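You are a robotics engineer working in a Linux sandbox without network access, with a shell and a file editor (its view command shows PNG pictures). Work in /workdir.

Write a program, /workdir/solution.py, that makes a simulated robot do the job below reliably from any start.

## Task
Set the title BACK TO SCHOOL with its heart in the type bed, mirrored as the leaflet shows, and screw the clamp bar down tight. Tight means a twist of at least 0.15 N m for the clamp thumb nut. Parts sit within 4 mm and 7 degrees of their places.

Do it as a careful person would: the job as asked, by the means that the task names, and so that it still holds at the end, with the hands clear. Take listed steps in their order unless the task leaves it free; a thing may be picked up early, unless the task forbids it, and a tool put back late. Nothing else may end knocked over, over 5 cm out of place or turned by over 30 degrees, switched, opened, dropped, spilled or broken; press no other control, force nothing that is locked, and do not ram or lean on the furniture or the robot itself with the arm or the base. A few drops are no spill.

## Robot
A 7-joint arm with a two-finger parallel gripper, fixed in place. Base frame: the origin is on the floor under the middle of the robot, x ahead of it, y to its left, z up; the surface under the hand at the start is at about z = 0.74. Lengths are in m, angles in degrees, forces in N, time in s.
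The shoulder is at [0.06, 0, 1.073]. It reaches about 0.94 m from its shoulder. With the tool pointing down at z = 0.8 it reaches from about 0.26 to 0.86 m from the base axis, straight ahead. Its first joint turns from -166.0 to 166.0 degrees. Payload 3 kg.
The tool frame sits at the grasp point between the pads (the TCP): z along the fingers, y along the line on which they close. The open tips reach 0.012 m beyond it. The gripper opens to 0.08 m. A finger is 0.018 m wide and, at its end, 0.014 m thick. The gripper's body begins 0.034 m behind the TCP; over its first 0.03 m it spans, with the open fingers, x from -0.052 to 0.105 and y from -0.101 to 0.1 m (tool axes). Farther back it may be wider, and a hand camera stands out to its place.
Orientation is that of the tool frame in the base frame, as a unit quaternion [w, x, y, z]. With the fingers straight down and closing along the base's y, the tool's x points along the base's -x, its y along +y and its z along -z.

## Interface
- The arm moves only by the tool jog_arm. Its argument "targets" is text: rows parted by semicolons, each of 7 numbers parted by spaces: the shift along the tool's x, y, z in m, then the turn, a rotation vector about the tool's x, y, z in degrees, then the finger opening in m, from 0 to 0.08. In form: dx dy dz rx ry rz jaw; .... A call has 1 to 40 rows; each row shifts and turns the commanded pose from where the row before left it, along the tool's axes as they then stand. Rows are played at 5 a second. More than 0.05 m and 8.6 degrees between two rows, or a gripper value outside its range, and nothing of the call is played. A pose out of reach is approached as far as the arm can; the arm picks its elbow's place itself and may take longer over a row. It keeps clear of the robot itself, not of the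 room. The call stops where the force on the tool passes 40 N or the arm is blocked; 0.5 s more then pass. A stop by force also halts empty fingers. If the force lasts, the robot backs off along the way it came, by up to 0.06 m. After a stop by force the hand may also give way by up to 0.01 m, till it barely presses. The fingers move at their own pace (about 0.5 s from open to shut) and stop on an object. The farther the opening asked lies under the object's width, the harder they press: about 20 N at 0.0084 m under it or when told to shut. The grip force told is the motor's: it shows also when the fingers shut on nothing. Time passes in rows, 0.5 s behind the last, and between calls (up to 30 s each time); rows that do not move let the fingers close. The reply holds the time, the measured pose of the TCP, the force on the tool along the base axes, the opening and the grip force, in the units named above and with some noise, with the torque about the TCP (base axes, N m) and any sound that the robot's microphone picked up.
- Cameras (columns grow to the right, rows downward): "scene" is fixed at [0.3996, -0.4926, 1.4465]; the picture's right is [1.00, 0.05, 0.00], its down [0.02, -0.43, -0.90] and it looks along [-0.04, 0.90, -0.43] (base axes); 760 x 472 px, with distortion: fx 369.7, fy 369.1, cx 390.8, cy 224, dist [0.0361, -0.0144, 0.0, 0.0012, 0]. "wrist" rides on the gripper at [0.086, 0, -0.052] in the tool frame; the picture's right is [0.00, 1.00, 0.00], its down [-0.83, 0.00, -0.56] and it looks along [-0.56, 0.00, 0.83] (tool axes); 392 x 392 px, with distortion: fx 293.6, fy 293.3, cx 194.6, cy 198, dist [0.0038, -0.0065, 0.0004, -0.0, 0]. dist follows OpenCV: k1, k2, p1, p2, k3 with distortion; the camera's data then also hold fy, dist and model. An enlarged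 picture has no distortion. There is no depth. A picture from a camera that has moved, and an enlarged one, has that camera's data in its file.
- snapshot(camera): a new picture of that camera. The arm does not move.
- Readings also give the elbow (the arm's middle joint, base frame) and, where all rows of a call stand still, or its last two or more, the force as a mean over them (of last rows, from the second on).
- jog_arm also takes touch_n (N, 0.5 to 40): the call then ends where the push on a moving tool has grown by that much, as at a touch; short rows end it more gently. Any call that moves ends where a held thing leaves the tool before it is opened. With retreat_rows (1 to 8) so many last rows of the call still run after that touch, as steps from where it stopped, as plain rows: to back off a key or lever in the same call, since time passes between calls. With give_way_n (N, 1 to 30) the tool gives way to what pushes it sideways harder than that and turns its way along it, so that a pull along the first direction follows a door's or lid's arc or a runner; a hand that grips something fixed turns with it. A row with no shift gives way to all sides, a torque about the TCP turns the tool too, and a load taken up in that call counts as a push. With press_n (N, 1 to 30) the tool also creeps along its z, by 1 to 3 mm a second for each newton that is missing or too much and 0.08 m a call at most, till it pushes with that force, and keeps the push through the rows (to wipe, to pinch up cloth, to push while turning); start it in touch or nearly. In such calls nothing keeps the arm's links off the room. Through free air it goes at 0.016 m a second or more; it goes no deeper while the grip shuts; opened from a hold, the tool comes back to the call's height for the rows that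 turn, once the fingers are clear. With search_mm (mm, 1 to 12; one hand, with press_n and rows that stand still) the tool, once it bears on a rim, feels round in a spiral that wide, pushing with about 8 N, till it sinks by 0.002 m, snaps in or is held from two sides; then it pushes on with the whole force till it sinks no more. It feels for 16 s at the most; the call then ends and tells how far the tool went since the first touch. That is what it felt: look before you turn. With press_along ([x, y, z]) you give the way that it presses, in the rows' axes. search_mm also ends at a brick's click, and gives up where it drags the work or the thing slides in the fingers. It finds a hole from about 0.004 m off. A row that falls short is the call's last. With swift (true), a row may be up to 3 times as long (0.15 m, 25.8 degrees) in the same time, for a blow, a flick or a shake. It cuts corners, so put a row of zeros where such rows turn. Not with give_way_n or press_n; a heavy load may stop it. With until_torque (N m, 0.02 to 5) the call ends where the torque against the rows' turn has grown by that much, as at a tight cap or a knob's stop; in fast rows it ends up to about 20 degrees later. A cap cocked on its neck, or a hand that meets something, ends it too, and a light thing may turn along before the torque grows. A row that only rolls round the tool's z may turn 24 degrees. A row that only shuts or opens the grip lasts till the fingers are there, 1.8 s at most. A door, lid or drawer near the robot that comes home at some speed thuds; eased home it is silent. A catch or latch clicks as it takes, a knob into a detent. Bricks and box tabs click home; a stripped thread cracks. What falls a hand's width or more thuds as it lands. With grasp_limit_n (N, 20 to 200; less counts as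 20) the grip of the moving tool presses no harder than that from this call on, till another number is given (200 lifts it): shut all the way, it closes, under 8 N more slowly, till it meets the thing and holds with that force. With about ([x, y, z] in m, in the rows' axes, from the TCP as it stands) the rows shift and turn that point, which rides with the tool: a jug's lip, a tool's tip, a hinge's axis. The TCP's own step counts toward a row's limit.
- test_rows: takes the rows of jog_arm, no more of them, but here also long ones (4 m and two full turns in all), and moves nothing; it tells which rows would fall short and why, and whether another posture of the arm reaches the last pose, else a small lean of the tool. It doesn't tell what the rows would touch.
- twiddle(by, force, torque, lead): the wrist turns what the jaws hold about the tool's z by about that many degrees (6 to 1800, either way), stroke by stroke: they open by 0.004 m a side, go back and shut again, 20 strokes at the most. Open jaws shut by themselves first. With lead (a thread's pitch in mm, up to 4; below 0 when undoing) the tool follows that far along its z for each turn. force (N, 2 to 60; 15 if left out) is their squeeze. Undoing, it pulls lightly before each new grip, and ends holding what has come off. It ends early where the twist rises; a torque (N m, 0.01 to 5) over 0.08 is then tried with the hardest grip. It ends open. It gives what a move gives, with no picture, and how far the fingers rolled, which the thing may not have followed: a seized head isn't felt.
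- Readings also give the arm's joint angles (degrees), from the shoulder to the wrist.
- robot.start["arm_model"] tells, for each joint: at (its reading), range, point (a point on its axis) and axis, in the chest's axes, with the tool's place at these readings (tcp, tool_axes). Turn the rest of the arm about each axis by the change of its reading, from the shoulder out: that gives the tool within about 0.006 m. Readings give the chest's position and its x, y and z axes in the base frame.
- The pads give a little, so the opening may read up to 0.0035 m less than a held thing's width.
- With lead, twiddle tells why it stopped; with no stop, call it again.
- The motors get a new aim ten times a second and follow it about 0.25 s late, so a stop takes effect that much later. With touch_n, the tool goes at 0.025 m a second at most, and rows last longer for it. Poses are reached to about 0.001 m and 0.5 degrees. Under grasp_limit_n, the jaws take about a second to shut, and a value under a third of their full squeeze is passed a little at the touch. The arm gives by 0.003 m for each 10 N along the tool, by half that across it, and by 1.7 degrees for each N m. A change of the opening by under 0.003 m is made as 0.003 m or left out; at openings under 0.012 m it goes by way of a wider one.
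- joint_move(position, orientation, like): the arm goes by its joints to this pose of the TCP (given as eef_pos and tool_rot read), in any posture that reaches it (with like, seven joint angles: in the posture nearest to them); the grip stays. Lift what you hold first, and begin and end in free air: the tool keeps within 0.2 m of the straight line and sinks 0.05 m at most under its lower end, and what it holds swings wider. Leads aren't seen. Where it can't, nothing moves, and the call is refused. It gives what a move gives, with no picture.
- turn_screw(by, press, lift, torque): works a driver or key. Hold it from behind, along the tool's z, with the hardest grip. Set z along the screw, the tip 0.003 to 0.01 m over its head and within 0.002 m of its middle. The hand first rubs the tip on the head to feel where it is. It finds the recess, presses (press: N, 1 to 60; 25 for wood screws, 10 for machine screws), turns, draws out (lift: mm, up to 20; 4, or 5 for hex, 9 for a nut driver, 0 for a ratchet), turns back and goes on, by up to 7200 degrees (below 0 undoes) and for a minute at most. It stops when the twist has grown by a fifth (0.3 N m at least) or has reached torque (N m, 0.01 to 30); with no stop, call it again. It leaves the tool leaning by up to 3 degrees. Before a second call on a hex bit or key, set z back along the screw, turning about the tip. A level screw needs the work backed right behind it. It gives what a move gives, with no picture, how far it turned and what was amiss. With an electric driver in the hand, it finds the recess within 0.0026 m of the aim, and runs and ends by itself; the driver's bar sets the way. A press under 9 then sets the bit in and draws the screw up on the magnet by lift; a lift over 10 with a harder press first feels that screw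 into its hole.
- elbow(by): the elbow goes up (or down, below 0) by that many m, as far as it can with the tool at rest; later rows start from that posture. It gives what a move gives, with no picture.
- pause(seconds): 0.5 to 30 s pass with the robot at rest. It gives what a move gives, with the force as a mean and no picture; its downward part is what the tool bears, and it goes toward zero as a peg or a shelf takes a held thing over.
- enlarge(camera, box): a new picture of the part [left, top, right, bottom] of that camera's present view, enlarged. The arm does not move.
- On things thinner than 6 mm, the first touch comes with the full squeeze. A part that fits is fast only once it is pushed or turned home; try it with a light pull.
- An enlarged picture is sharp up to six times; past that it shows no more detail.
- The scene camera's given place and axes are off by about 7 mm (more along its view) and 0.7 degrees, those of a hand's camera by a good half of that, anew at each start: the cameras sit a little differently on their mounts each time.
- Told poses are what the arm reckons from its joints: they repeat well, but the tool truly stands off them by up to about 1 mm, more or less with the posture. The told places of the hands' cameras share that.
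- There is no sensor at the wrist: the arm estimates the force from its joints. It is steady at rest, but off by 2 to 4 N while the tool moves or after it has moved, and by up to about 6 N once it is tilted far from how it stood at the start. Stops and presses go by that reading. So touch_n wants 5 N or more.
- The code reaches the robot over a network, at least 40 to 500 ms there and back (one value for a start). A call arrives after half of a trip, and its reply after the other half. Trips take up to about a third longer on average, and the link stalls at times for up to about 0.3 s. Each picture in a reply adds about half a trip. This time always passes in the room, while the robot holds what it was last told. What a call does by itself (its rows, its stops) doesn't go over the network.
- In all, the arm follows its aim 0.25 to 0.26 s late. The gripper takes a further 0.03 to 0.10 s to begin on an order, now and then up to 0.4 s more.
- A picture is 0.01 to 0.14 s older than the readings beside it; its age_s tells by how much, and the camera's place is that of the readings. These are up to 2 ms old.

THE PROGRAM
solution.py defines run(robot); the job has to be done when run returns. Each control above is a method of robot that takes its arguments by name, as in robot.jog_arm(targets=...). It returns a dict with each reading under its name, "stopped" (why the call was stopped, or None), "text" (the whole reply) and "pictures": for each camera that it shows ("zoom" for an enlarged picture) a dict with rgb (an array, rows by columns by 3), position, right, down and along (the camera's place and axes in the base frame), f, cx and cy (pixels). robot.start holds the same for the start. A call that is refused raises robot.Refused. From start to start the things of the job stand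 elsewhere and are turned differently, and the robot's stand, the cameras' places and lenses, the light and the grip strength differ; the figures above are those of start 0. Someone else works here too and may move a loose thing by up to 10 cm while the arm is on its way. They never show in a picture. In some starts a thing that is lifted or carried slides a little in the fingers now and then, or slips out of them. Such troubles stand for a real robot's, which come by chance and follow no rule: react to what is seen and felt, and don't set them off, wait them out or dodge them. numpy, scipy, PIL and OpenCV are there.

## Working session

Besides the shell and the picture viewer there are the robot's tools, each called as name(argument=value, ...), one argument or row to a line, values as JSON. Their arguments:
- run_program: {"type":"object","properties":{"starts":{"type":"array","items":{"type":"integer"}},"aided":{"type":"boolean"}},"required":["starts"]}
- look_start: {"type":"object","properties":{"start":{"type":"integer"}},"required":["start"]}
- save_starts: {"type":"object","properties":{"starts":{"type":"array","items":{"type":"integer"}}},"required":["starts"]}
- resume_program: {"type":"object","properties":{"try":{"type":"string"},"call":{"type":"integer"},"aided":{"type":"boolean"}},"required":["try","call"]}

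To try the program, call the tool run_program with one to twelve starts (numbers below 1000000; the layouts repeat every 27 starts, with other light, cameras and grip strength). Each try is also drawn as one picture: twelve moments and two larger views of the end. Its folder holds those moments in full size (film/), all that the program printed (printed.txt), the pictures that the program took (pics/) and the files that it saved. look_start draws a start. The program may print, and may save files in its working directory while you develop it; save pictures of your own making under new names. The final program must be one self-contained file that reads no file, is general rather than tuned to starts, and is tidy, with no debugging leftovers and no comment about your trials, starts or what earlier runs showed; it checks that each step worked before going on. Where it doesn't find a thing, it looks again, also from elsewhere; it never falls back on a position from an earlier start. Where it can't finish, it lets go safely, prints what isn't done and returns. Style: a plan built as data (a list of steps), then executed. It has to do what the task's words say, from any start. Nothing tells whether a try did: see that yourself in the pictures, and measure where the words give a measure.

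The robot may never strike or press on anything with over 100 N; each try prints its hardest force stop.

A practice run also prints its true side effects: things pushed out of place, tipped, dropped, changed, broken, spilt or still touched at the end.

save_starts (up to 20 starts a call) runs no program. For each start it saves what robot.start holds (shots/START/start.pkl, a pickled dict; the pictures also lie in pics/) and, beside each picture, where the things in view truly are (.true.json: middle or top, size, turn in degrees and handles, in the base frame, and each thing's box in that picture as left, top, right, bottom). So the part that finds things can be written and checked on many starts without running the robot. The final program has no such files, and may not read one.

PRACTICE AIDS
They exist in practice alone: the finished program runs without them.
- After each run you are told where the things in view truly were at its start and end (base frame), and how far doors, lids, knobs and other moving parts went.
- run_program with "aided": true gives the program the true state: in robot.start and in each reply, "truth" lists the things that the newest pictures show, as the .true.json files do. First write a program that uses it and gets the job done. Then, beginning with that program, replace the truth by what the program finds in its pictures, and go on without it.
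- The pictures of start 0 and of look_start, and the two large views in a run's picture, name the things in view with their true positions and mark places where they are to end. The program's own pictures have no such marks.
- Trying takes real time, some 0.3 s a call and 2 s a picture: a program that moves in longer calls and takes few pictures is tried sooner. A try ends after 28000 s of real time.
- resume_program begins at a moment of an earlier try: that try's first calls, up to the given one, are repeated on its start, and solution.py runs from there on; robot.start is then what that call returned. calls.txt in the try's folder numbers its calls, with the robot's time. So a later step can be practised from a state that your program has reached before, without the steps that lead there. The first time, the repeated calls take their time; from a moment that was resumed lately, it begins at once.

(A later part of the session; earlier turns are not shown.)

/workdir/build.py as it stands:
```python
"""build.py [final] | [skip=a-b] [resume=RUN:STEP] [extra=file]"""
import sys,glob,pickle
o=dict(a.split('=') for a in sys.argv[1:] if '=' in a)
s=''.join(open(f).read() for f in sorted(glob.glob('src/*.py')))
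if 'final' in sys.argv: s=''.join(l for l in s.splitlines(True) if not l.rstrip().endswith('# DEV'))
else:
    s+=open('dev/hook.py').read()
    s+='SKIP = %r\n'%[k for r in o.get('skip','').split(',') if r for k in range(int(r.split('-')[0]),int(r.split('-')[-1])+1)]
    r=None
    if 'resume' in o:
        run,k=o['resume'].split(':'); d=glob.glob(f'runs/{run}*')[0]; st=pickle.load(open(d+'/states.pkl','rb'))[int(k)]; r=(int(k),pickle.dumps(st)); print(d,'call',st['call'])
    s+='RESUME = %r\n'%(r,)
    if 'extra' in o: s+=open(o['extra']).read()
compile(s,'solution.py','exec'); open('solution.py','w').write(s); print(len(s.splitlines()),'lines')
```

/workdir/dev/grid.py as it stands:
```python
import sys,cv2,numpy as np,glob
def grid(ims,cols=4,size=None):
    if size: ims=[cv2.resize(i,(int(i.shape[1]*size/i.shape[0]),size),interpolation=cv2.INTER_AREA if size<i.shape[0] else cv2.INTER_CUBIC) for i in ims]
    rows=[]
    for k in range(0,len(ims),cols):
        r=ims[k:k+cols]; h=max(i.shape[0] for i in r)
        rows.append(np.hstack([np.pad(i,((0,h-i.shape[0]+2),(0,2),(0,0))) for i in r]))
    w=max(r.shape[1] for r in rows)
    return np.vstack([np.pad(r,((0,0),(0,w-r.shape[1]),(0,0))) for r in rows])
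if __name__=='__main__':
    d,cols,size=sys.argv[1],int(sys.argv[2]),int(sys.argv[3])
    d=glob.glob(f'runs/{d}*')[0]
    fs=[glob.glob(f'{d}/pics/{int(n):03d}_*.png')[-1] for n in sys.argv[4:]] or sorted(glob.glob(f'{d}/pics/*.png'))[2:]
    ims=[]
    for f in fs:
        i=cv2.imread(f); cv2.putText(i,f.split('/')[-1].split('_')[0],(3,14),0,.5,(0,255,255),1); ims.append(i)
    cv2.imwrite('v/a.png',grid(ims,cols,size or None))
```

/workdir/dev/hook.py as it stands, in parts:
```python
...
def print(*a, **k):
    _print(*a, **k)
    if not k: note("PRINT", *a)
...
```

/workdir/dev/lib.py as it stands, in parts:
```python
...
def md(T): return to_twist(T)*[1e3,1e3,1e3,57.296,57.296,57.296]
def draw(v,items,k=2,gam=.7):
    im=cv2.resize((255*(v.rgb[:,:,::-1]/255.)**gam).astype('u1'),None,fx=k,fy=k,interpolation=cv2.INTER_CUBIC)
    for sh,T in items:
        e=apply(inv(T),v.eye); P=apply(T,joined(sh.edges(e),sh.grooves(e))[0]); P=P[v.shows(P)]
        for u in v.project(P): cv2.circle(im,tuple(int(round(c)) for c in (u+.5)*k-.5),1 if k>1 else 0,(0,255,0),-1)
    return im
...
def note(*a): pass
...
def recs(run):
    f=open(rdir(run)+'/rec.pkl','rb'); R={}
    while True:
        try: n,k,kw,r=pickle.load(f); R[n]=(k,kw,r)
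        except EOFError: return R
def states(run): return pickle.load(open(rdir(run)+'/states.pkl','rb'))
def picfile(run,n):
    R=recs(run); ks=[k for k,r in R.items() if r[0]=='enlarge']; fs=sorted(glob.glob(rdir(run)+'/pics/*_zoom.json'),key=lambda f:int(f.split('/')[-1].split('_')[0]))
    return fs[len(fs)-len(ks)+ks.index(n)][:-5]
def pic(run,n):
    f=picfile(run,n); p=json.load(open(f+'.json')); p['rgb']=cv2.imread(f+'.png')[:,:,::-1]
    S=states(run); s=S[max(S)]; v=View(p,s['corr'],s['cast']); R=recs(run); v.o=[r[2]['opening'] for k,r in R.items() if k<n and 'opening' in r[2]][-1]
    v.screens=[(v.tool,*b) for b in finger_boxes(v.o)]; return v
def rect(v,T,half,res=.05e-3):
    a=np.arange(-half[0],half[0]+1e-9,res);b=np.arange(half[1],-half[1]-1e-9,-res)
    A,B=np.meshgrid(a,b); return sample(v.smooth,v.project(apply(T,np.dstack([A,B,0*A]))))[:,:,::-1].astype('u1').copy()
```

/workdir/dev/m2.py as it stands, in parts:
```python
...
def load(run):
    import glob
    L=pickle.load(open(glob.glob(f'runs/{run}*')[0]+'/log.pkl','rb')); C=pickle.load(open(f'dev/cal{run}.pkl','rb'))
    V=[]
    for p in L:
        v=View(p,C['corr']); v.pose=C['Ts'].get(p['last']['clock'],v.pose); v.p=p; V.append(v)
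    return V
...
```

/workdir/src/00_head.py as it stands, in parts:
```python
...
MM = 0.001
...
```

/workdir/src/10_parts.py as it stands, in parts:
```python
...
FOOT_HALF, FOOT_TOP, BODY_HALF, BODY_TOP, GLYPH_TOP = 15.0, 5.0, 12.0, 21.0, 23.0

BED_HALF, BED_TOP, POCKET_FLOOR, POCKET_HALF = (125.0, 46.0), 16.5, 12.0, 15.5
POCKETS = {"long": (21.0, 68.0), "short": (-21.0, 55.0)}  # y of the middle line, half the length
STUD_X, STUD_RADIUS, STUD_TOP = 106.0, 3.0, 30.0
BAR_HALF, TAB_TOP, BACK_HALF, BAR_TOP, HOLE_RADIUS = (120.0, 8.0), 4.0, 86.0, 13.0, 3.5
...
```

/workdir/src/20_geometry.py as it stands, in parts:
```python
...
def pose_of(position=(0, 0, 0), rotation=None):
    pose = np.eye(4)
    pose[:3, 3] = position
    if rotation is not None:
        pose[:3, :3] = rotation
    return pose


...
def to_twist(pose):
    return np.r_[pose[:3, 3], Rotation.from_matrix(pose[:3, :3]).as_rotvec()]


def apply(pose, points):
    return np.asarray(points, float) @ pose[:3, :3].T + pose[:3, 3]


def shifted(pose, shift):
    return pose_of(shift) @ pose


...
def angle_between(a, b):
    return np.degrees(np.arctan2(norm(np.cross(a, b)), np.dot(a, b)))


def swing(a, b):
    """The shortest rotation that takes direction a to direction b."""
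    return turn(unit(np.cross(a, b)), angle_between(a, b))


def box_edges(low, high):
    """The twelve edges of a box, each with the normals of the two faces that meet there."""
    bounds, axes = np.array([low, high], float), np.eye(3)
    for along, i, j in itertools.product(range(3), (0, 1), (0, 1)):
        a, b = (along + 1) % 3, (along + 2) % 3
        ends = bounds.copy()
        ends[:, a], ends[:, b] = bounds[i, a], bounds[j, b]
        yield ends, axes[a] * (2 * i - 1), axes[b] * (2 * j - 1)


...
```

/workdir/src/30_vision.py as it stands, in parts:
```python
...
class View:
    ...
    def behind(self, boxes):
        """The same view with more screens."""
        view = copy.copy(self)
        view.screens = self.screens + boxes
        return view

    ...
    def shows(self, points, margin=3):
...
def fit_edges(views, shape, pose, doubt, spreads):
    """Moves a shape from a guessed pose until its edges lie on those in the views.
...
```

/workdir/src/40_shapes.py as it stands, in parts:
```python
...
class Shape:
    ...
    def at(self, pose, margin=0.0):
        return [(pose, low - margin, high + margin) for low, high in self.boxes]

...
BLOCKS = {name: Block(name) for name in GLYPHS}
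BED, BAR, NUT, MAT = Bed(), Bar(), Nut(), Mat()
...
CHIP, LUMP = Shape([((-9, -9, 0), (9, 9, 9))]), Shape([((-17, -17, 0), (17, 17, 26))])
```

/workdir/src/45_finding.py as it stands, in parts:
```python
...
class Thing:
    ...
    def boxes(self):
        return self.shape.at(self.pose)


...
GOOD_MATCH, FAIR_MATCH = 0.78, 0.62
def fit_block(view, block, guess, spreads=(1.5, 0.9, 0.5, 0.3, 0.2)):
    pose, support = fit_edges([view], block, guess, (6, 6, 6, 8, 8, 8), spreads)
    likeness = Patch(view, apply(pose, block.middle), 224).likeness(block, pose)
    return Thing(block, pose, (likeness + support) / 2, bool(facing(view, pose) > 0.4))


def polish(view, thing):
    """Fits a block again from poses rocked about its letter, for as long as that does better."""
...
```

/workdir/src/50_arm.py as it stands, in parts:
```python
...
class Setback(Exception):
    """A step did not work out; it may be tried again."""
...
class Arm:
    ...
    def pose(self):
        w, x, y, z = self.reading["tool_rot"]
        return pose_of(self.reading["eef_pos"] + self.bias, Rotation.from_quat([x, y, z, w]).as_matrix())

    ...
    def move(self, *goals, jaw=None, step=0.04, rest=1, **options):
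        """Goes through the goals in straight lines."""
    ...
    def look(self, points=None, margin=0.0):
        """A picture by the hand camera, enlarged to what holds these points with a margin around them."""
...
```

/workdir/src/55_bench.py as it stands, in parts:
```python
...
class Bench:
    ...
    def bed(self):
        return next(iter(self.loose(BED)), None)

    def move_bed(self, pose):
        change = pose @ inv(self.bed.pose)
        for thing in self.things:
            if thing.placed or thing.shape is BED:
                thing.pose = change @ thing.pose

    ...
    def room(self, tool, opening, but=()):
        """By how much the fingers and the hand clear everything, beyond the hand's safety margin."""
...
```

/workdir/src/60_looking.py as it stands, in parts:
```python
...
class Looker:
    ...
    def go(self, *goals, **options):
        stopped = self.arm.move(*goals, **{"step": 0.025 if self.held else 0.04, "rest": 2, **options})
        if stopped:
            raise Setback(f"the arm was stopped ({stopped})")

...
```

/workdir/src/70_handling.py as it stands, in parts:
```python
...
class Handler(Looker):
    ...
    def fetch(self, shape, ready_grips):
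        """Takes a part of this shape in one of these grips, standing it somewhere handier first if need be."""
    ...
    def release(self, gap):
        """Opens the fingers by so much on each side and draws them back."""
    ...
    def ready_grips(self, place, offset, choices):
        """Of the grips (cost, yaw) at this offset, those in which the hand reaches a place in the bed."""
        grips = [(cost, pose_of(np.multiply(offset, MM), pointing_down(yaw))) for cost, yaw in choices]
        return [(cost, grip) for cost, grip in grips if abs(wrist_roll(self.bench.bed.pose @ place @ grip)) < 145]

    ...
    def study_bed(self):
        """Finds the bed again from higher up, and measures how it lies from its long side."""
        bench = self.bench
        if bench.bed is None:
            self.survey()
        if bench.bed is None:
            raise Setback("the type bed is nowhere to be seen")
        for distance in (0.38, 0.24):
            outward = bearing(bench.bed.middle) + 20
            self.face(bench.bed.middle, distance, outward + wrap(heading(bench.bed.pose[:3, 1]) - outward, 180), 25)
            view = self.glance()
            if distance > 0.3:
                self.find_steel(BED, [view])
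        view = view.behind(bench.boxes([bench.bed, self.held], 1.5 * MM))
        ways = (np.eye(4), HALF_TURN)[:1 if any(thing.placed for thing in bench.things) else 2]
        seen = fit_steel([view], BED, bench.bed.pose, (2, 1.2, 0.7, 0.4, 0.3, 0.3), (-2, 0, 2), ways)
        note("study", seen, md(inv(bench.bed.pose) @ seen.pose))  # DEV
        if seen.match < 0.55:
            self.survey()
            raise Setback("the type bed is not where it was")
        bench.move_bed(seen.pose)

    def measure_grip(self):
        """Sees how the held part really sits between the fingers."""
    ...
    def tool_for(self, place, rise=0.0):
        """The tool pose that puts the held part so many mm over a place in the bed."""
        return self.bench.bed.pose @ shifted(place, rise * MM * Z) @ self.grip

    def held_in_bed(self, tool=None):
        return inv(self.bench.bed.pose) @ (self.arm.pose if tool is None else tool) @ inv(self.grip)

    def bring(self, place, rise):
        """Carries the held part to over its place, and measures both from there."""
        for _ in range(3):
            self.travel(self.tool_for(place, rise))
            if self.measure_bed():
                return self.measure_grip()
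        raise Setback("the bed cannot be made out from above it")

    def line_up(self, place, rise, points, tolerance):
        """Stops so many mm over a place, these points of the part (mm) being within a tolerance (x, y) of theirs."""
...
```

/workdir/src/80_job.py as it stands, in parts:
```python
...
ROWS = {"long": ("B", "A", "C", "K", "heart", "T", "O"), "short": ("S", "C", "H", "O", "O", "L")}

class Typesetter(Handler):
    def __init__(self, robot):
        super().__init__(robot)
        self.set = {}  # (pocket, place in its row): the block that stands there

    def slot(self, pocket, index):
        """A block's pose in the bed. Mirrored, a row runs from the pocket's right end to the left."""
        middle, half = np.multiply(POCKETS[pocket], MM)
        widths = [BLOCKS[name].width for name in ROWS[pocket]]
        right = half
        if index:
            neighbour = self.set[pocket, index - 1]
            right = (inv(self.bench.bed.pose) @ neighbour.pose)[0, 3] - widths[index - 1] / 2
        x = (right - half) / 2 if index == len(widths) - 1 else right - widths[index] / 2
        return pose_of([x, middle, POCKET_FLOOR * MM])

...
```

View /workdir/v/a.png

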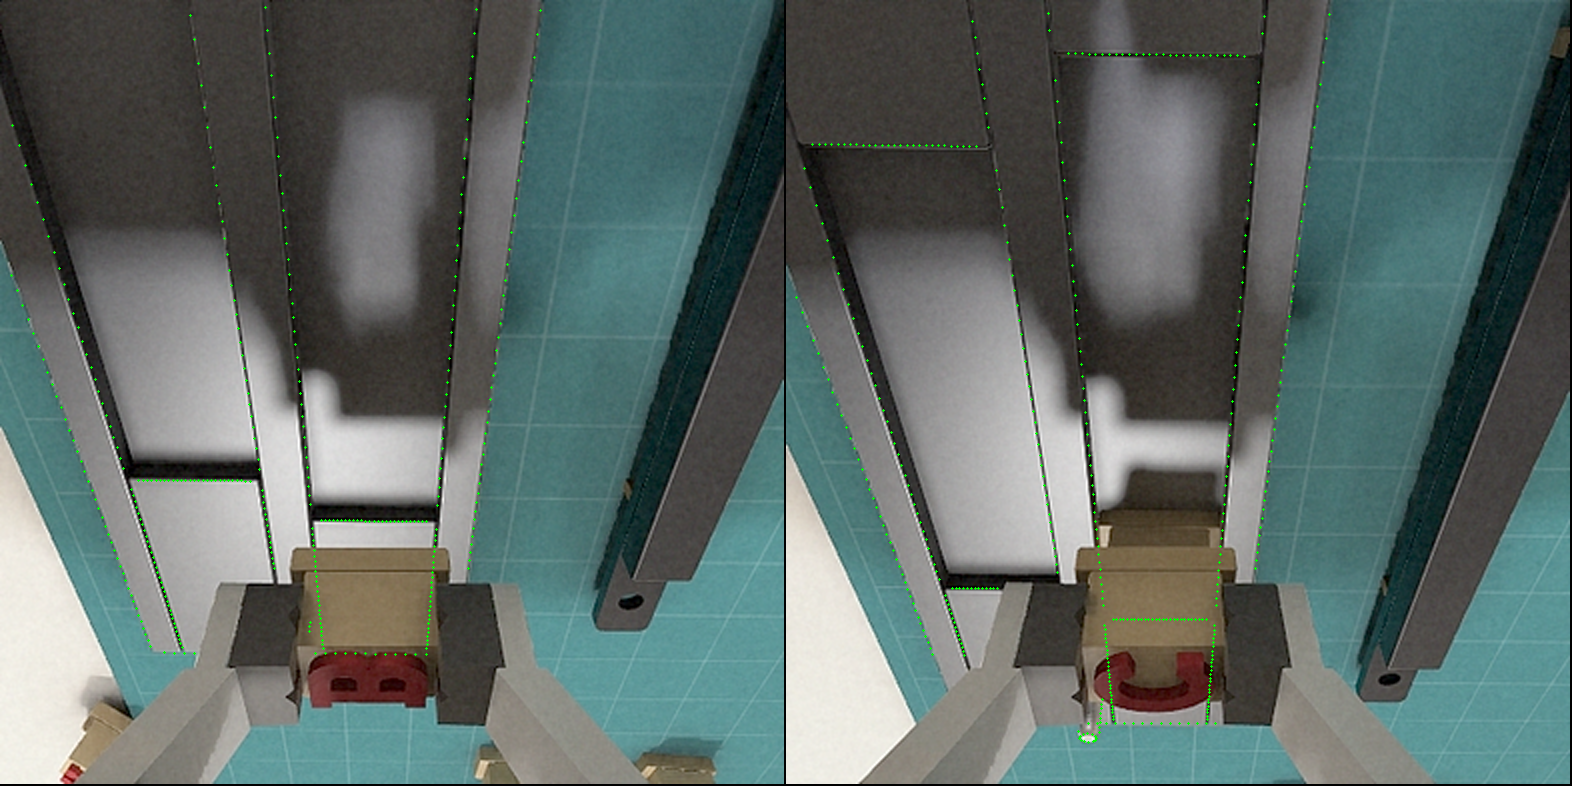

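```bash
cd /workdir && cat > dev/t8.py <<'E'
exec(open('dev/lib.py').read())
R=recs('013')
for t in R[115][2]['truth']:
    if 'bed' in t['name'] or t['middle'][2]>.765: print({k:v for k,v in t.items() if k!='box'})
for n in (63,85,106): print(R[n][2]['joint angles'],R[n][2]['eef_pos'])
S=states('013'); bed=[t[1] for t in S[4]['things'] if t[0]=='bed'][0]
rows=[]
for n in (52,64,86,107):
    v=pic('013',n)
    T,s=fit_edges([v],BED,bed,(3,3,2,1,1,1),(1.5,.9,.5,.3,.2)); print(n,md(inv(bed)@T),s,apply(inv(T),v.eye)*1000)
    for x,y in ((68,21),(55,-21),(-68,21),(-55,-21),(125,-41 if n!=107 else 21)):
        if v.shows(apply(T,[x*MM,y*MM,.0165]))[0]:
            im=rect(v,T@pose_of([x*MM,y*MM,.0165]),(.006,.003),.25e-3).mean((0,2)); print('  ',x,' '.join('%3d'%a+('|' if i==24 else '') for i,a in enumerate(im) if 4<i<36))
E
python3 dev/t8.py
```

```text
{'name': 'steel type bed', 'centre': [0.575, 0.05, 0.761], 'size': [0.25, 0.092, 0.03], 'yaw': -90.0, 'tilt': 0, 'foot_top_z': [0.746, 0.776]}Traceback (most recent call last):
  File "/workdir/dev/t8.py", line 4, in <module>
    if 'bed' in t['name'] or t['middle'][2]>.765: print({k:v for k,v in t.items() if k!='box'})
                             ~^^^^^^^^^^
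KeyError: 'middle'
```

```bash
cd /workdir && sed -i "s/t\['middle'\]/t['centre']/" dev/t8.py && python3 dev/t8.py
```

```text
{'name': 'steel type bed', 'centre': [0.575, 0.05, 0.761], 'size': [0.25, 0.092, 0.03], 'yaw': -90.0, 'tilt': 0, 'foot_top_z': [0.746, 0.776]}
{'name': 'letter b type block', 'centre': [0.596, -0.01, 0.769], 'size': [0.016, 0.03, 0.023], 'yaw': -90.0, 'tilt': 0, 'foot_top_z': [0.757, 0.78]}
{'name': 'letter a type block', 'centre': [0.596, 0.009, 0.769], 'size': [0.02, 0.03, 0.023], 'yaw': -91.0, 'tilt': 0, 'foot_top_z': [0.757, 0.78]}
{'name': 'letter c type block', 'centre': [0.596, 0.029, 0.769], 'size': [0.018, 0.03, 0.023], 'yaw': -90.0, 'tilt': 0, 'foot_top_z': [0.757, 0.78]}
[18.0, 26.2, -17.0, 128.5, 17.0, 27.9, 77.1] [0.5969, -0.0038, 0.8084]
[21.7, 26.7, -18.8, 128.5, 19.3, 27.8, 77.4] [0.5966, 0.0125, 0.8071]
[23.2, 26.7, -18.0, 128.4, 18.5, 27.5, 80.0] [0.5969, 0.0338, 0.8065]
52 [-0.   -0.    0.01  0.   -0.    0.  ] 0.8196630298402128 [  -4.82 -108.35  234.63]
   68  43  42  41  41  40  40  39  38  37  35  33  30  26  22  18  15  15  16  20  27|  35  45  54  61  66  70  71  72  72  72  72
   55  45  43  42  40  39  37  35  33  31  29  27  24  21  18  15  13  15  19  26  36|  47  57  66  71  75  76  77  77  77  77  77
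   -68  45  46  46  46  46  46  46  46  46  46  46  46  46  45  42  39  35  31  27  24|  23  23  24  26  28  29  31  32  32  33  33
   -55  50  51  51  51  52  52  52  52  52  52  52  52  53  52  52  49  46  42  37  33|  32  31  31  32  33  34  35  35  36  36  37
   125 121 121 121 121 121 121 120 120 120 121 121 121 121 119 116 111 104  98  92  88|  86  85  85  85  85  85  85  85  86  86  87
64 [ 1.01  0.07  0.21  0.53  0.32 -0.1 ] 0.7508542305978004 [-39.12  24.42 117.88]
   68   8   6   6   6   7   7   8   8   9   9   9   9   9   9  10  10  21  35  50  78| 108 134 150 166 176 177 177 177 176 175 175
   55   8   6   5   4   4   5   5   6   6   7   8   8   8   9  11  14  25  38  56  80| 104 120 136 146 148 150 151 151 151 152 153
   125 128 128 128 128 129 129 129 129 128 128 128 128 128 128 128 127 126 126 123 119| 115 111 110 109 108 107 106 106 105 104 103
86 [ 0.44 -0.22 -0.46 -1.55  0.66 -0.08] 0.6728495984413486 [-55.31  20.42 117.98]
   68  70  70  71  72  72  71  70  68  64  59  55  55  55  56  60  66  71  72  72  72|  73  73  72  73  73  74  74  74  75  75  75
   55  11   8   6   6   5   5   6   7   7   8   8   8   9   9   9   8  10  13  15  27|  43  59  79 100 120 131 139 146 147 147 147
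107 [-0.18  0.21  0.04  0.44 -0.19 -0.02] 0.6888336767466462 [-74.73  23.95 116.64]
   68  78  78  78  78  78  78  78  78  78  78  78  78  77  77  77  77  77  77  77  77|  77  78  78  78  78  78  78  79  79  80  80
   -68  32  32  33  32  32  32  32  32  32  33  34  34  34  33  33  33  33  32  24  21|  28  33  33  33  34  37  39  42  46  50  55
   -55  31  31  30  30  30  31  31  31  31  30  30  30  31  31  31  31  31  30  31  38|  38  28  19  20  20  21  21  22  23  23  23
   125 124 124 124 124 123 123 123 123 123 123 122 122 122 121 119 118 116 114 112 110| 107 105 102 101 101 100 100  99  99 100 100
```

```bash
cd /workdir && python3 - <<'E'
import re
def sub(f,a,b):
    s=open(f).read(); assert s.count(a)==1,(f,a,s.count(a)); open(f,'w').write(s.replace(a,b))
sub('src/10_parts.py','16.5, 12.0, 15.5','16.5, 11.5, 15.5')
sub('src/70_handling.py','''            raise Setback("the type bed is not where it was")
        bench.move_bed(seen.pose)
''','''            raise Setback("the type bed is not where it was")
        bench.move_bed(levelled(seen.pose, 1.2))
''')
sub('src/20_geometry.py','''def box_edges(low, high):''','''def levelled(pose, within):
    """The pose set upright if it leans by less than so many degrees."""
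    if angle_between(pose[:3, 2], Z) > within:
        return pose
    return pose_of(pose[:3, 3], swing(pose[:3, 2], Z) @ pose[:3, :3])


def box_edges(low, high):''')
s=open('src/80_job.py').read()
s=s[:s.index('    def slot(')]+'''    def in_bed(self, thing):
        return inv(self.bench.bed.pose) @ thing.pose

    def set_block(self, pocket, index):
        """Lowers a block into its pocket beside the row and slides it up; the last one goes mid-gap."""
        block, place = BLOCKS[ROWS[pocket][index]], slot(pocket, index)
        half, last = block.width / 2 / MM, index == len(ROWS[pocket]) - 1
        lag = min(0, (inv(slot(pocket, index - 1)) @ self.in_bed(self.set[pocket, index - 1]))[0, 3]) if index else 0
        entry = shifted(place, ((lag - ROW_SLACK * MM) / 2 if last else lag - 2.5 * MM) * X)
        self.fetch(block, self.ready_grips(place, (half - 10.8, 0, 20), ((0, 0), (0.6, 180))))
        self.bring(entry, 30)
        for aside in ((0, 0), (0, 0), (0, 0.45), (0, -0.45), (0.9, 0), (-0.9, 0), (0, 0.9), (0, -0.9)):
            if self.bench.room(self.tool_for(place, 0.5), 2 * BODY_HALF * MM + 3 * MM, [self.held]) < -MM:
                raise Setback(f"held like this, the {block.name} leaves the fingers no room in the bed")
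            target = shifted(entry, np.r_[aside, 0] * MM)
            self.line_up(target, 7.5, [(-half, 0, 0), (half, 0, 0)], (0.5 if last else 1.2, 0.22))
            self.arm.move(self.tool_for(target, 0.7), step=1.2 * MM, touch_n=6, free=False)
            note("insert", md(inv(target) @ self.held_in_bed()), self.arm.reading["stopped"], self.arm.reading["ft_force"])  # DEV
            if not self.arm.reading["stopped"] and self.held_in_bed()[2, 3] < (POCKET_FLOOR + 2) * MM:
                break
            self.go(shifted(self.arm.aim, 6 * MM * Z), step=3 * MM)
            self.measure_grip()
        else:
            raise Setback(f"the {block.name} does not go into its pocket")
        if not last:
            self.arm.move(self.tool_for(shifted(place, [0.5 * MM, aside[1] * MM, 0]), 0.7), step=MM, free=False)
            note("slide", md(inv(place) @ self.held_in_bed()), self.arm.reading["ft_force"])  # DEV
        self.set[pocket, index] = self.release(2.2 * MM)
        self.check_block(pocket, index)

    def check_block(self, pocket, index):
        """Makes sure from a close picture that a block stands in its place."""
        bench, thing = self.bench, self.set[pocket, index]
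        place = bench.bed.pose @ slot(pocket, index)
        view = self.look(apply(place, thing.shape.middle), 0.03)
        seen = fit_block(view.behind(bench.boxes([thing, bench.bed]) + BED.at(bench.bed.pose, -MM)), thing.shape, thing.pose)
        off = to_twist(inv(place) @ seen.pose)
        note("placed", md(inv(place) @ seen.pose), seen.match)  # DEV
        thing.placed = bool(seen.match > FAIR_MATCH and (np.abs(off[:3] / MM + [1, 0, 0]) < (3, 1.5, 2)).all()
                            and np.degrees(norm(off[3:])) < 5)
        thing.pose = seen.pose
        if not thing.placed:
            raise Setback(f"the {thing.shape.name} does not stand in its place")
'''
s=s.replace('''

class Typesetter''','''

def slot(pocket, index):
    """A block's pose in the bed. Mirrored, a row runs from the pocket's right end to the left."""
    middle, half = np.multiply(POCKETS[pocket], MM)
    widths = [BLOCKS[name].width for name in ROWS[pocket]]
    return pose_of([half - sum(widths[:index]) - widths[index] / 2, middle, POCKET_FLOOR * MM])


class Typesetter''')
open('src/80_job.py','w').write(s)
sub('src/10_parts.py','STUD_X, STUD_RADIUS','ROW_SLACK = 3.0\nSTUD_X, STUD_RADIUS')
E
cat > dev/ed.py <<'E'
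def sub(f,a,b):
    import glob
    f=glob.glob(f'src/{f}*')[0] if '/' not in f else f
    s=open(f).read(); assert s.count(a)==1,(f,a,s.count(a)); open(f,'w').write(s.replace(a,b))
def cut(f,a,b,new):
    """replace from the start of a up to (not including) b; b=None: to the end"""
    import glob
    f=glob.glob(f'src/{f}*')[0] if '/' not in f else f
    s=open(f).read(); assert s.count(a)==1,(f,a,s.count(a)); i=s.index(a); j=s.index(b,i+1) if b else len(s); open(f,'w').write(s[:i]+new+s[j:])
E
python3 build.py
```

```text
1645 lines
```

run_program(
  starts=[2],
  aided=true,
)

```text
start 2: the program ran to its end; ended at 999 s after 626 calls; force stops 0; side effects: none; picture: runs/014_start2/film.png
truly, at the start (base frame, m): steel type bed middle [0.575, 0.05, 0.761], turned -90.0 degrees; letter b type block middle [0.74, -0.054, 0.758], turned 58.0 degrees; letter a type block middle [0.492, -0.155, 0.756], turned -120.0 degrees; letter c type block middle [0.719, -0.178, 0.758], turned -98.0 degrees; letter k type block middle [0.489, 0.133, 0.755], turned 113.0 degrees; heart type block middle [0.668, -0.303, 0.758], turned 163.0 degrees; letter t type block middle [0.511, -0.344, 0.755], turned -24.0 degrees; letter o type block middle [0.435, 0.386, 0.752], turned 164.0 degrees; letter s type block middle [0.652, -0.173, 0.758], turned -94.0 degrees; letter c type block middle [0.377, 0.228, 0.752], turned -48.0 degrees; letter h type block middle [0.67, -0.254, 0.758], turned -97.0 degrees; letter o type block middle [0.491, 0.179, 0.755], turned 138.0 degrees; letter o type block middle [0.624, -0.232, 0.758], turned 127.0 degrees; letter l type block middle [0.707, 0.27, 0.758], turned 117.0 degrees; black clamp bar middle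 [0.67, 0.05, 0.759], turned -90.0 degrees; clamp thumb nut middle [0.728, 0.143, 0.751], turned -115.0 degrees
truly, at the end (base frame, m): steel type bed middle [0.575, 0.05, 0.761], turned -90.0 degrees; letter b type block middle [0.597, -0.01, 0.769], turned -90.0 degrees; letter a type block middle [0.597, 0.009, 0.769], turned -90.0 degrees; letter c type block middle [0.554, 0.019, 0.769], turned -90.0 degrees; letter k type block middle [0.597, 0.046, 0.769], turned -90.0 degrees; heart type block middle [0.597, 0.067, 0.769], turned -90.0 degrees; letter t type block middle [0.597, 0.087, 0.769], turned -90.0 degrees; letter o type block middle [0.554, 0.057, 0.769], turned 90.0 degrees; letter s type block middle [0.554, 0.003, 0.769], turned -90.0 degrees; letter c type block middle [0.597, 0.028, 0.769], turned -90.0 degrees; letter h type block middle [0.554, 0.038, 0.769], turned -90.0 degrees; letter o type block middle [0.554, 0.076, 0.769], turned 90.0 degrees; letter o type block middle [0.596, 0.106, 0.769], turned -90.0 degrees; letter l type block middle [0.554, 0.096, 0.769], turned -90.0 degrees; black clamp bar middle [0.67, 0.05, 0.759], turned -90.0 degrees; clamp thumb nut middle [0.728, 0.143, 0.751], turned -115.0 degrees
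set T in the long pocket: the T does not stand in its place
set T in the long pocket: the T does not stand in its place
set O in the long pocket: the fingers shut beside the O
set L in the short pocket: the L does not stand in its place
set L in the short pocket: the L is nowhere to be seen
set L in the short pocket: the L is nowhere to be seen
set L in the short pocket: the L is nowhere to be seen
set L in the short pocket: the L is nowhere to be seen
set L in the short pocket: the L is nowhere to be seen
Not done: set L in the short pocket
```

```bash
cd /workdir && sed -n '/===== 4/,/L is nowhere/p' runs/014_start2/notes.txt | grep -v -e grasp -e 'settle [1-9]' | cut -c1-130 | sed -n '1,200p'; grep -c settle runs/014_start2/notes.txt
```

```text
#52 ===== 4 set B in the long pocket robot 68s real 69s
#56 examine B@[740.6 -52.9 758.4] yaw 59.0 tilt 1.0 m 0.89 [-0.46 -0.55  1.35  0.46 -1.11  0.8 ]
#60 shut 0.0233 0.024 25.6 [-0.03  0.51 -0.66  0.02 -0.15  0.04]
#64 bed [ 1.22 -0.34 -0.15  0.02  0.04  0.19] 0.8263
#65 in hand [ 0.04 -0.01 -2.93 -0.02  0.79 -0.1 ] 0.7442 0.0233
#66 settle 0 [-0.02  0.3   0.21 -0.04 -0.16  0.13] 1.485
#69 insert [-0.21  0.11  1.1   0.04 -0.16 -0.13] None [-0.8, -0.3, 0.7]
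#70 slide [-0.47  0.25  1.3   0.2   0.   -0.13] [0.8, 4.0, -1.3]
#74 placed [-0.72  0.53 -0.23 -0.07 -0.98 -0.02] 0.9226
#74 ===== 5 set A in the long pocket robot 102s real 96s
#78 examine A@[ 494.1 -153.9  756.3] yaw -119.1 tilt 16.2 m 0.90 [-0.38  0.59  1.91  0.43 -0.55  0.28]
#82 shut 0.0233 0.024 24.3 [ 0.11  0.57 -0.58  0.1   0.14  0.01]
#86 bed [-0.42  0.24 -0.09  0.    0.04 -0.01] 0.8226
#87 in hand [ 0.38 -0.07 -0.27 -0.26 -0.12 -0.28] 0.7509 0.0233
#88 settle 0 [ 0.66 -0.35  0.61 -0.04 -0.02 -0.1 ] 1.59
#90 insert [-0.25 -0.24  1.09  0.04 -0.02  0.1 ] None [-0.5, 2.1, -1.2]
#91 slide [-0.37  0.13  1.2   0.04 -0.02  0.02] [0.5, 2.3, -1.8]
#95 placed [-0.08  0.23 -0.19  0.15 -0.5   0.26] 0.9325
#95 ===== 6 set C in the long pocket robot 129s real 118s
#99 examine C@[377.3 230.4 752.6] yaw -48.1 tilt 0.4 m 0.86 [-0.23  1.47  0.42 -0.04 -0.6   0.13]
#103 shut 0.0233 0.024 25.1 [ 0.52  0.49 -0.62 -0.04 -0.06 -0.31]
#107 bed [-0.66  0.39  0.06 -0.02  0.03 -0.12] 0.8046
#108 in hand [ 0.78 -0.02 -0.9  -0.13 -0.59  0.05] 0.7416 0.0233
#109 settle 0 [-0.02  0.59  0.46  0.05  0.08  0.02] 2.628
#114 insert [ 0.3  -0.33  1.04 -0.05  0.08 -0.02] None [0.2, 2.5, -0.1]
#115 slide [ 0.32  0.16  0.84 -0.05  0.08 -0.02] [0.7, -0.8, -1.4]
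#119 placed [ 0.21  0.15 -0.23  0.14 -0.6  -0.  ] 0.9265
#119 ===== 7 set K in the long pocket robot 164s real 144s
#123 examine K@[489.6 135.5 755.2] yaw 112.7 tilt 13.6 m 0.88 [ 0.46 -1.8  -0.22 -0.21  0.15 -0.16]
#128 shut 0.0233 0.024 24.8 [-0.01 -0.42 -0.18 -0.15  0.15  0.09]
#132 bed [ 0.03 -0.22 -0.15  0.    0.03 -0.06] 0.8389
#133 in hand [-0.12 -0.01 -2.38 -0.02  0.14  0.13] 0.7738 0.0233
#134 settle 0 [-0.53  0.45 -0.17 -0.14  0.01  0.03] 2.318
#136 insert [ 0.04  0.21  0.77  0.14  0.01 -0.03] None [-0.3, -0.1, -1.5]
#137 slide [ 0.34  0.49  0.87  0.14  0.01 -0.03] [-0.7, 1.3, -0.5]
#141 placed [-0.08  0.7  -0.26  0.08 -0.18  0.28] 0.9345
#141 ===== 8 set heart in the long pocket robot 202s real 173s
#145 examine heart@[ 668.5 -301.4  758.7] yaw 163.7 tilt 1.1 m 0.88 [-1.35  0.07 -0.89 -0.27  1.06  0.47]
#149 shut 0.0233 0.024 25 [0.36 0.2  0.47 0.3  0.13 0.1 ]
#153 bed [-0.03 -0.2   0.01  0.02 -0.05 -0.08] 0.8204
#154 in hand [-0.95 -0.08 -0.94 -0.38 -0.52  0.08] 0.8142 0.0233
#155 settle 0 [ 0.5  -0.09 -0.72 -0.08 -0.01  0.01] 0.4184
#156 insert [ 0.81 -0.14  0.72 -0.08  0.01 -0.09] None [-1.6, -0.4, -0.2]
#157 slide [ 0.14  0.35  0.92 -0.08  0.01 -0.01] [-0.8, 2.5, -0.8]
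#161 placed [0.43 0.11 0.67 0.34 0.62 0.24] 0.9417
#161 ===== 9 set T in the long pocket robot 231s real 200s
#165 examine T@[ 512.4 -343.3  755.4] yaw -24.1 tilt 12.3 m 0.87 [ 1.37 -0.2  -0.65  0.64 -2.47  0.49]
#169 shut 0.0235 0.024 25.4 [-0.83  0.23  0.51 -0.38  0.13 -0.14]
#171 set down [ 549.78 -288.03  765.53] [-0.09  0.   -1.  ]
#173 stopped: stopped in row 13: the force on the tool changed by as much as was asked; the commanded pose now lies on the row's l
#173 down [-0.58  0.01 -0.62  0.21  0.02 -0.11] stopped in row 13: the force on the tool changed by as much as was asked; the comm
#180 examine T@[ 550.7 -288.2  758.5] yaw -25.0 tilt 0.2 m 0.88 [ 0.63  0.27  1.04  0.04 -0.18  0.01]
#184 shut 0.0233 0.024 24.7 [-0.43 -0.11 -0.32 -0.23  0.    0.09]
#188 bed [ 0.34  0.16  0.01  0.    0.09 -0.  ] 0.7532
#189 in hand [ 0.64 -0.11 -0.72 -0.32 -0.47  0.06] 0.7607 0.0233
#190 settle 0 [-0.07 -0.34  0.16  0.11 -0.09  0.02] 1.729
#192 insert [ 0.13  0.12  1.14 -0.11 -0.09 -0.02] None [-1.0, 0.0, -0.8]
#193 slide [ 0.2  -0.26  0.64 -0.02 -0.01  0.14] [-0.6, 2.9, -0.5]
#197 placed [-2.93  0.97  4.1   0.96 -2.14  0.57] 0.8924
#197 PRINT set T in the long pocket: the T does not stand in its place
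#201 examine T@[596.6  88.3 768.7] yaw -89.5 tilt 0.4 m 0.70 [ 2.55 -1.04 -4.35 -0.85  1.63 -0.3 ]
#205 shut 0.0235 0.024 24.7 [-0.09  0.09  0.22  0.29 -0.15 -0.13]
#209 bed [ 0.19  0.31 -0.29 -0.    0.07  0.  ] 0.742
#210 in hand [-0.11 -0.01  0.13  0.08 -0.71 -0.05] 0.7309 0.0235
#211 settle 0 [-0.13 -0.13  0.06  0.18 -0.08  0.14] 0.993
#212 insert [ 0.29 -0.3   0.84 -0.19 -0.09 -0.13] None [1.5, -1.2, -1.4]
#213 slide [-0.21 -0.01  0.45 -0.19 -0.09 -0.13] [-1.7, 0.1, -1.2]
#217 placed [-1.95  0.65  2.81  0.35 -1.63 -0.01] 0.892
#217 PRINT set T in the long pocket: the T does not stand in its place
#221 examine T@[597.1  88.3 768.9] yaw -89.6 tilt 0.3 m 0.67 [ 1.43 -0.41 -2.65 -0.06  1.32  0.19]
#225 shut 0.0233 0.024 25.2 [ 0.49 -0.33 -0.21 -0.09 -0.03 -0.22]
#229 bed [-0.01 -0.09 -0.02 -0.01  0.06 -0.02] 0.7585
#230 in hand [ 0.14 -0.12 -0.31 -0.39 -0.73 -0.23] 0.7668 0.0233
#231 settle 0 [ 0.18 -0.23 -0.36  0.32 -0.12  0.38] 1.898
#236 insert [ 0.01 -0.1   0.26 -0.16 -0.12 -0.29] None [-1.6, 0.4, -1.6]
#237 slide [ 0.01  0.13  0.58 -0.32 -0.12 -0.29] [-2.8, 2.5, -1.0]
#241 placed [-0.41  0.33  0.01  0.16 -0.86  0.27] 0.931
#241 ===== 10 set O in the long pocket robot 351s real 327s
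#245 examine O@[490.7 181.3 756.1] yaw 138.2 tilt 16.1 m 0.85 [  -1.13    1.5    -2.09    2.57    0.12 -179.94]
#249 shut 0 0.024 19.2 [0.21 0.58 0.65 0.07 0.06 0.25]
#251 PRINT set O in the long pocket: the fingers shut beside the O
#254 gone O@[490.7 181.3 756.1] yaw 138.2 tilt 16.1 m 0.90
#258 examine O@[ 625.  -230.3  758.5] yaw -52.6 tilt 0.7 m 0.87 [ -0.84  -0.81   1.88   0.78  -0.66 179.6 ]
#262 shut 0.0233 0.024 24.9 [-0.82  0.61 -0.56  0.11 -0.09 -0.13]
#266 bed [ 0.1  -0.03  0.85  0.01 -0.06 -0.07] 0.8239
#267 in hand [-0.47 -0.   -0.89 -0.12  0.24 -0.04] 0.8145 0.0233
#268 settle 0 [ 0.5  -0.69 -0.29 -0.15 -0.2  -0.12] 2.995
#272 insert [ 0.34 -0.04  0.89 -0.07 -0.04 -0.2 ] None [-2.0, -1.5, -0.8]
#276 placed [-1.04 -0.04  0.18  0.04  0.73  0.33] 0.9411
#276 ===== 11 set S in the short pocket robot 400s real 368s
#280 examine S@[ 653.3 -171.4  758. ] yaw -93.6 tilt 0.5 m 0.87 [-0.33  1.85 -0.2   0.02 -0.35  0.04]
#284 shut 0.0233 0.024 24.9 [-0.24  0.45  0.15 -0.06  0.05 -0.04]
#288 bed [-0.13 -0.09 -0.09 -0.02  0.05  0.26] 0.8553
#289 in hand [ 0.31  0.07 -0.52  0.23 -0.66  0.26] 0.7156 0.0233
#290 settle 0 [ 0.63  0.26  0.24  0.03 -0.29 -0.16] 1.299
#292 insert [-0.68 -0.39  1.26 -0.19  0.2   0.16] None [1.9, 0.8, -0.3]
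#293 slide [-0.51 -0.18  1.37 -0.1   0.28  0.16] [0.7, 2.4, -1.6]
#297 placed [-0.92  0.06 -0.3  -0.22 -1.17  0.13] 0.9246
#297 ===== 12 set C in the short pocket robot 431s real 393s
#301 examine C@[ 720.3 -176.3  758.2] yaw -97.7 tilt 0.4 m 0.87 [ 0.12  1.62  1.2  -0.09 -0.67  0.33]
#305 shut 0.0233 0.024 25.1 [ 0.02 -0.93  0.06  0.02  0.26 -0.12]
#309 bed [-0.38  0.16 -0.03 -0.02  0.04  0.06] 0.8538
#310 in hand [ 0.47  0.05 -0.38  0.14 -0.6  -0.23] 0.7479 0.0233
#311 settle 0 [ 0.2  -0.01 -0.02 -0.23 -0.15  0.39] 0.4953
#312 insert [-0.41  0.08  0.63  0.23 -0.15  0.26] None [0.9, -0.2, -2.4]
#313 slide [ 0.22 -0.25  0.85  0.23  0.01  0.26] [-0.6, 0.9, -0.8]
#317 placed [-0.25 -0.11 -0.19  0.48 -1.33  0.44] 0.9276
#317 ===== 13 set H in the short pocket robot 458s real 415s
#321 examine H@[ 671.4 -252.6  757.7] yaw -96.6 tilt 0.1 m 0.85 [-0.14  1.81 -1.11 -0.34  0.45  0.22]
#325 shut 0.0235 0.024 24.8 [ 0.62  0.37  0.63  0.12 -0.04 -0.13]
#329 bed [-0.33  0.13  0.02 -0.03 -0.01 -0.07] 0.8522
#330 in hand [ 0.4   0.06 -0.51  0.31 -0.64 -0.13] 0.7449 0.0235
#331 settle 0 [-0.1   0.39 -1.08 -0.19  0.03 -0.1 ] 2.179
#335 insert [-0.33 -0.38  0.18 -0.22 -0.05 -0.39] None [-0.9, 1.8, -1.0]
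#336 slide [-0.27 -0.    0.39 -0.22 -0.05 -0.39] [-0.6, 0.2, -0.5]
#340 placed [-0.38  0.19 -0.57  0.42 -0.87 -1.  ] 0.9237
#340 ===== 14 set O in the short pocket robot 491s real 443s
#344 examine O@[435.  387.8 752.3] yaw -15.3 tilt 1.0 m 0.86 [  -0.99   -0.18   -0.75   -1.05   -0.87 -179.59]
#348 shut 0.0235 0.024 24.7 [ 0.6   0.11  0.65 -0.02  0.28 -0.14]
#352 bed [ 0.62 -0.07 -0.1  -0.    0.   -0.01] 0.8662
#353 in hand [-0.29 -0.01 -3.9  -0.09  0.8  -0.12] 0.721 0.0233
#354 settle 0 [-0.36 -0.37 -0.33 -0.28  0.18  0.05] 1.19
#358 stopped: stopped in row 5: the force on the tool changed by as much as was asked; the commanded pose now lies on the row's li
#358 insert [-0.82  0.43  4.33 -0.05  0.02 -0.05] stopped in row 5: the force on the tool changed by as much as was asked; the com
#360 in hand [ 0.23  0.01 -0.03  0.06 -0.05 -0.06] 0.773 0.0233
#361 settle 0 [-0.29  0.24  0.5  -0.41  0.2   0.11] 1.935
#363 insert [ 0.47  0.31  0.81 -0.07 -0.12 -0.11] None [-0.4, -0.4, -1.6]
#364 slide [ 0.06  0.03  1.62  0.01 -0.04  0.05] [-0.2, 2.8, -0.7]
#368 placed [-0.05  0.25 -0.75  0.   -1.37  0.51] 0.9279
#368 ===== 15 set O in the short pocket robot 531s real 479s
#371 steel bar [0.87, 0.76, 0.69] bar@[670.6  52.7 757.2] yaw -90.8 tilt 2.9 m 0.87
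#375 identify E@[554.6 381.2 757.5] yaw -90.0 tilt 0.7 m 0.89
#376 identify N@[619.8 381.5 757. ] yaw -90.2 tilt 0.9 m 0.87
#377 identify O@[411.8 241.8 753.3] yaw -12.2 tilt 0.1 m 0.89
#390 identify nut@[746.4  92.2 753.2] yaw 150.0 tilt 1.1 m 0.87
#391 identify nut@[726.5 144.  752.9] yaw -150.0 tilt 0.2 m 0.87
#392 identify L@[705.8 271.9 757.3] yaw 116.6 tilt 0.8 m 0.89
#395 steel bed [0.83, 0.66, 0.67] bed@[574.9  51.  760.1] yaw -89.9 tilt 0.4 m 0.83
#395 steel bar [0.76, 0.65, 0.65] bar@[670.8  51.4 754.8] yaw 89.3 tilt 3.8 m 0.76
#399 examine O@[412.  241.8 752.4] yaw 168.1 tilt 0.9 m 0.87 [   0.23    0.23   -0.98    0.68    1.1  -179.65]
#403 shut 0.0233 0.024 25.1 [-0.73 -0.6  -0.41 -0.11  0.39 -0.15]
#407 bed [-0.12  1.41  0.69 -0.05  0.02  0.27] 0.841
#408 in hand [ 0.47 -0.15 -0.27 -0.54 -0.29 -0.05] 0.7204 0.0233
#409 settle 0 [-0.08  0.81 -0.4  -0.08 -0.12  0.11] 3.89
#411 insert [-0.23  0.46  1.31  0.08 -0.12 -0.11] None [-1.1, 1.1, -1.3]
#412 slide [-0.29  0.14  1.63  0.08 -0.12 -0.11] [-0.8, 2.4, -1.1]
#416 placed [-0.33 -0.23  0.12  0.9  -1.43  0.73] 0.9204
#416 ===== 16 set L in the short pocket robot 605s real 547s
#420 examine L@[707.1 272.3 758.5] yaw 117.0 tilt 0.5 m 0.88 [-0.42 -1.27  1.17  0.44  1.    0.4 ]
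#424 shut 0.0233 0.024 24.7 [ 0.31 -0.41 -0.94 -0.05 -0.25 -0.1 ]
#428 bed [-0.   -0.04 -0.79  0.   -0.   -0.07] 0.8827
#429 in hand [-0.69  0.06 -0.63  0.12  0.47 -0.03] 0.8268 0.0233
#430 settle 0 [-0.15 -0.34 -0.34  0.17 -0.06  0.01] 1.837
#440 stopped: stopped in row 7: the force on the tool changed by as much as was asked; the commanded pose now lies on the row's li
#440 insert [ 0.47 -0.08  0.64  0.17  0.06 -0.01] stopped in row 7: the force on the tool changed by as much as was asked; the com
#442 in hand [ 0.89 -0.01  0.24 -0.12 -1.06 -0.04] 0.6724 0.0233
#443 settle 0 [ 0.22 -0.45 -0.48  0.06 -0.14  0.05] 2.155
#447 insert [ 0.21 -0.42  1.47  0.06  0.14 -0.05] None [0.2, 0.8, -0.4]
#451 placed [ 2.85  0.5   5.88  0.78 -2.91 -0.52] 0.922
#451 PRINT set L in the short pocket: the L does not stand in its place
#455 examine O@[555.   75.  773.2] yaw -90.0 tilt 3.3 m 0.59 [17.71 -0.43 -1.78  0.11 -0.71  0.22]
#459 identify H@[545.6  87.1 816.1] yaw 179.7 tilt 20.3 m 0.57
#459 steel bar [0.85, 0.71, 0.69] bar@[670.4  52.9 758.2] yaw 89.2 tilt 1.9 m 0.85
#463 identify H@[544.6  73.  803.9] yaw 2.9 tilt 10.6 m 0.62
#467 identify E@[555.  382.3 757.1] yaw -89.6 tilt 1.7 m 0.89
#468 identify N@[620.1 382.6 756.9] yaw -89.4 tilt 1.7 m 0.89
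#472 identify H@[529.1  90.6 803.9] yaw -171.8 tilt 13.7 m 0.50
#482 identify nut@[749.1  93.1 749.6] yaw -90.0 tilt 1.3 m 0.87
#483 identify nut@[731.5 145.6 745.4] yaw -90.0 tilt 4.5 m 0.87
#486 steel bed [0.81, 0.66, 0.67] bed@[575.3  51.4 759.5] yaw -90.0 tilt 0.2 m 0.81
#486 steel bar [0.82, 0.69, 0.65] bar@[670.1  52.1 758.4] yaw 89.9 tilt 0.9 m 0.82
#490 identify H@[543.1  70.  807.1] yaw -0.1 tilt 3.7 m 0.62
#490 PRINT set L in the short pocket: the L is nowhere to be seen
54
```

```bash
cd /workdir && cat > dev/t9.py <<'E'
exec(open('dev/lib.py').read())
S=states('014'); ims=[]
def bench(s):
    shapes=dict(BLOCKS,bed=BED,bar=BAR,nut=NUT,chip=CHIP,lump=LUMP); b=Bench(s['mat']); b.things=[Thing(shapes[t[0]],*t[1:]) for t in s['things']]; return b
for n,k,p,i in ((197,9,'long',5),(241,9,'long',5),(451,16,'short',5)):
    b=bench(S[k]); v=pic('014',n).behind(b.boxes([b.bed])+BED.at(b.bed.pose,-MM)); place=b.bed.pose@slot(p,i); B=BLOCKS[ROWS[p][i]]
    print(json.load(open(picfile('014',n)+'.json')).get('age_s'))
    for sp in ((1.5,.9,.5,.3,.2),(1.5,.9,.5,.3,.2,.2,.2,.2),(.9,.5,.3,.2)):
        t=fit_block(v,B,place,sp); print(n,md(inv(place)@t.pose),t.match)
        if len(sp)==5: ims.append(draw(v,[(B,t.pose)],2)[100:700,100:700])
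    t=polish(v,t);print(n,md(inv(place)@t.pose),t.match)
cv2.imwrite('v/a.png',grid(ims,3))
E
python3 dev/t9.py; cat >> dev/lib.py <<'E'
def bench(s):
    shapes=dict(BLOCKS,bed=BED,bar=BAR,nut=NUT,chip=CHIP,lump=LUMP); b=Bench(s['mat']); b.things=[Thing(shapes[t[0]],*t[1:]) for t in s['things']]; return b
E
```

```text
0.043
197 [-2.34  1.04  3.78  0.8  -1.87  0.45] 0.8888990142931946
197 [-2.34  1.02  3.67  0.78 -1.66  0.36] 0.8936370239312825
197 [ 0.51  0.42 -0.34  0.36 -1.08  0.84] 0.9344961226281935
197 [ 0.51  0.42 -0.34  0.36 -1.08  0.84] 0.9344961226281935
0.014
241 [ 0.2   0.74 -0.16  0.18 -0.66  0.28] 0.9310083790289263
241 [ 0.4   0.74 -0.24  0.18 -0.98  0.29] 0.9290011741016162
241 [ 0.31  0.73 -0.2   0.17 -0.85  0.29] 0.9290740315281463
241 [ 0.31  0.73 -0.2   0.17 -0.85  0.29] 0.9290740315281463
0.023
451 [ 2.28 -0.04  8.76  1.5  10.26 -4.52] 0.8510936304402908
451 [ 2.29 -0.1   8.71  1.41 10.   -4.59] 0.852113718044978
451 [-1.86  0.16  1.1   0.63  8.02 -0.84] 0.8512643601612737
451 [-1.93 -0.04  0.08  0.13  6.37 -0.07] 0.8802713650108025
```

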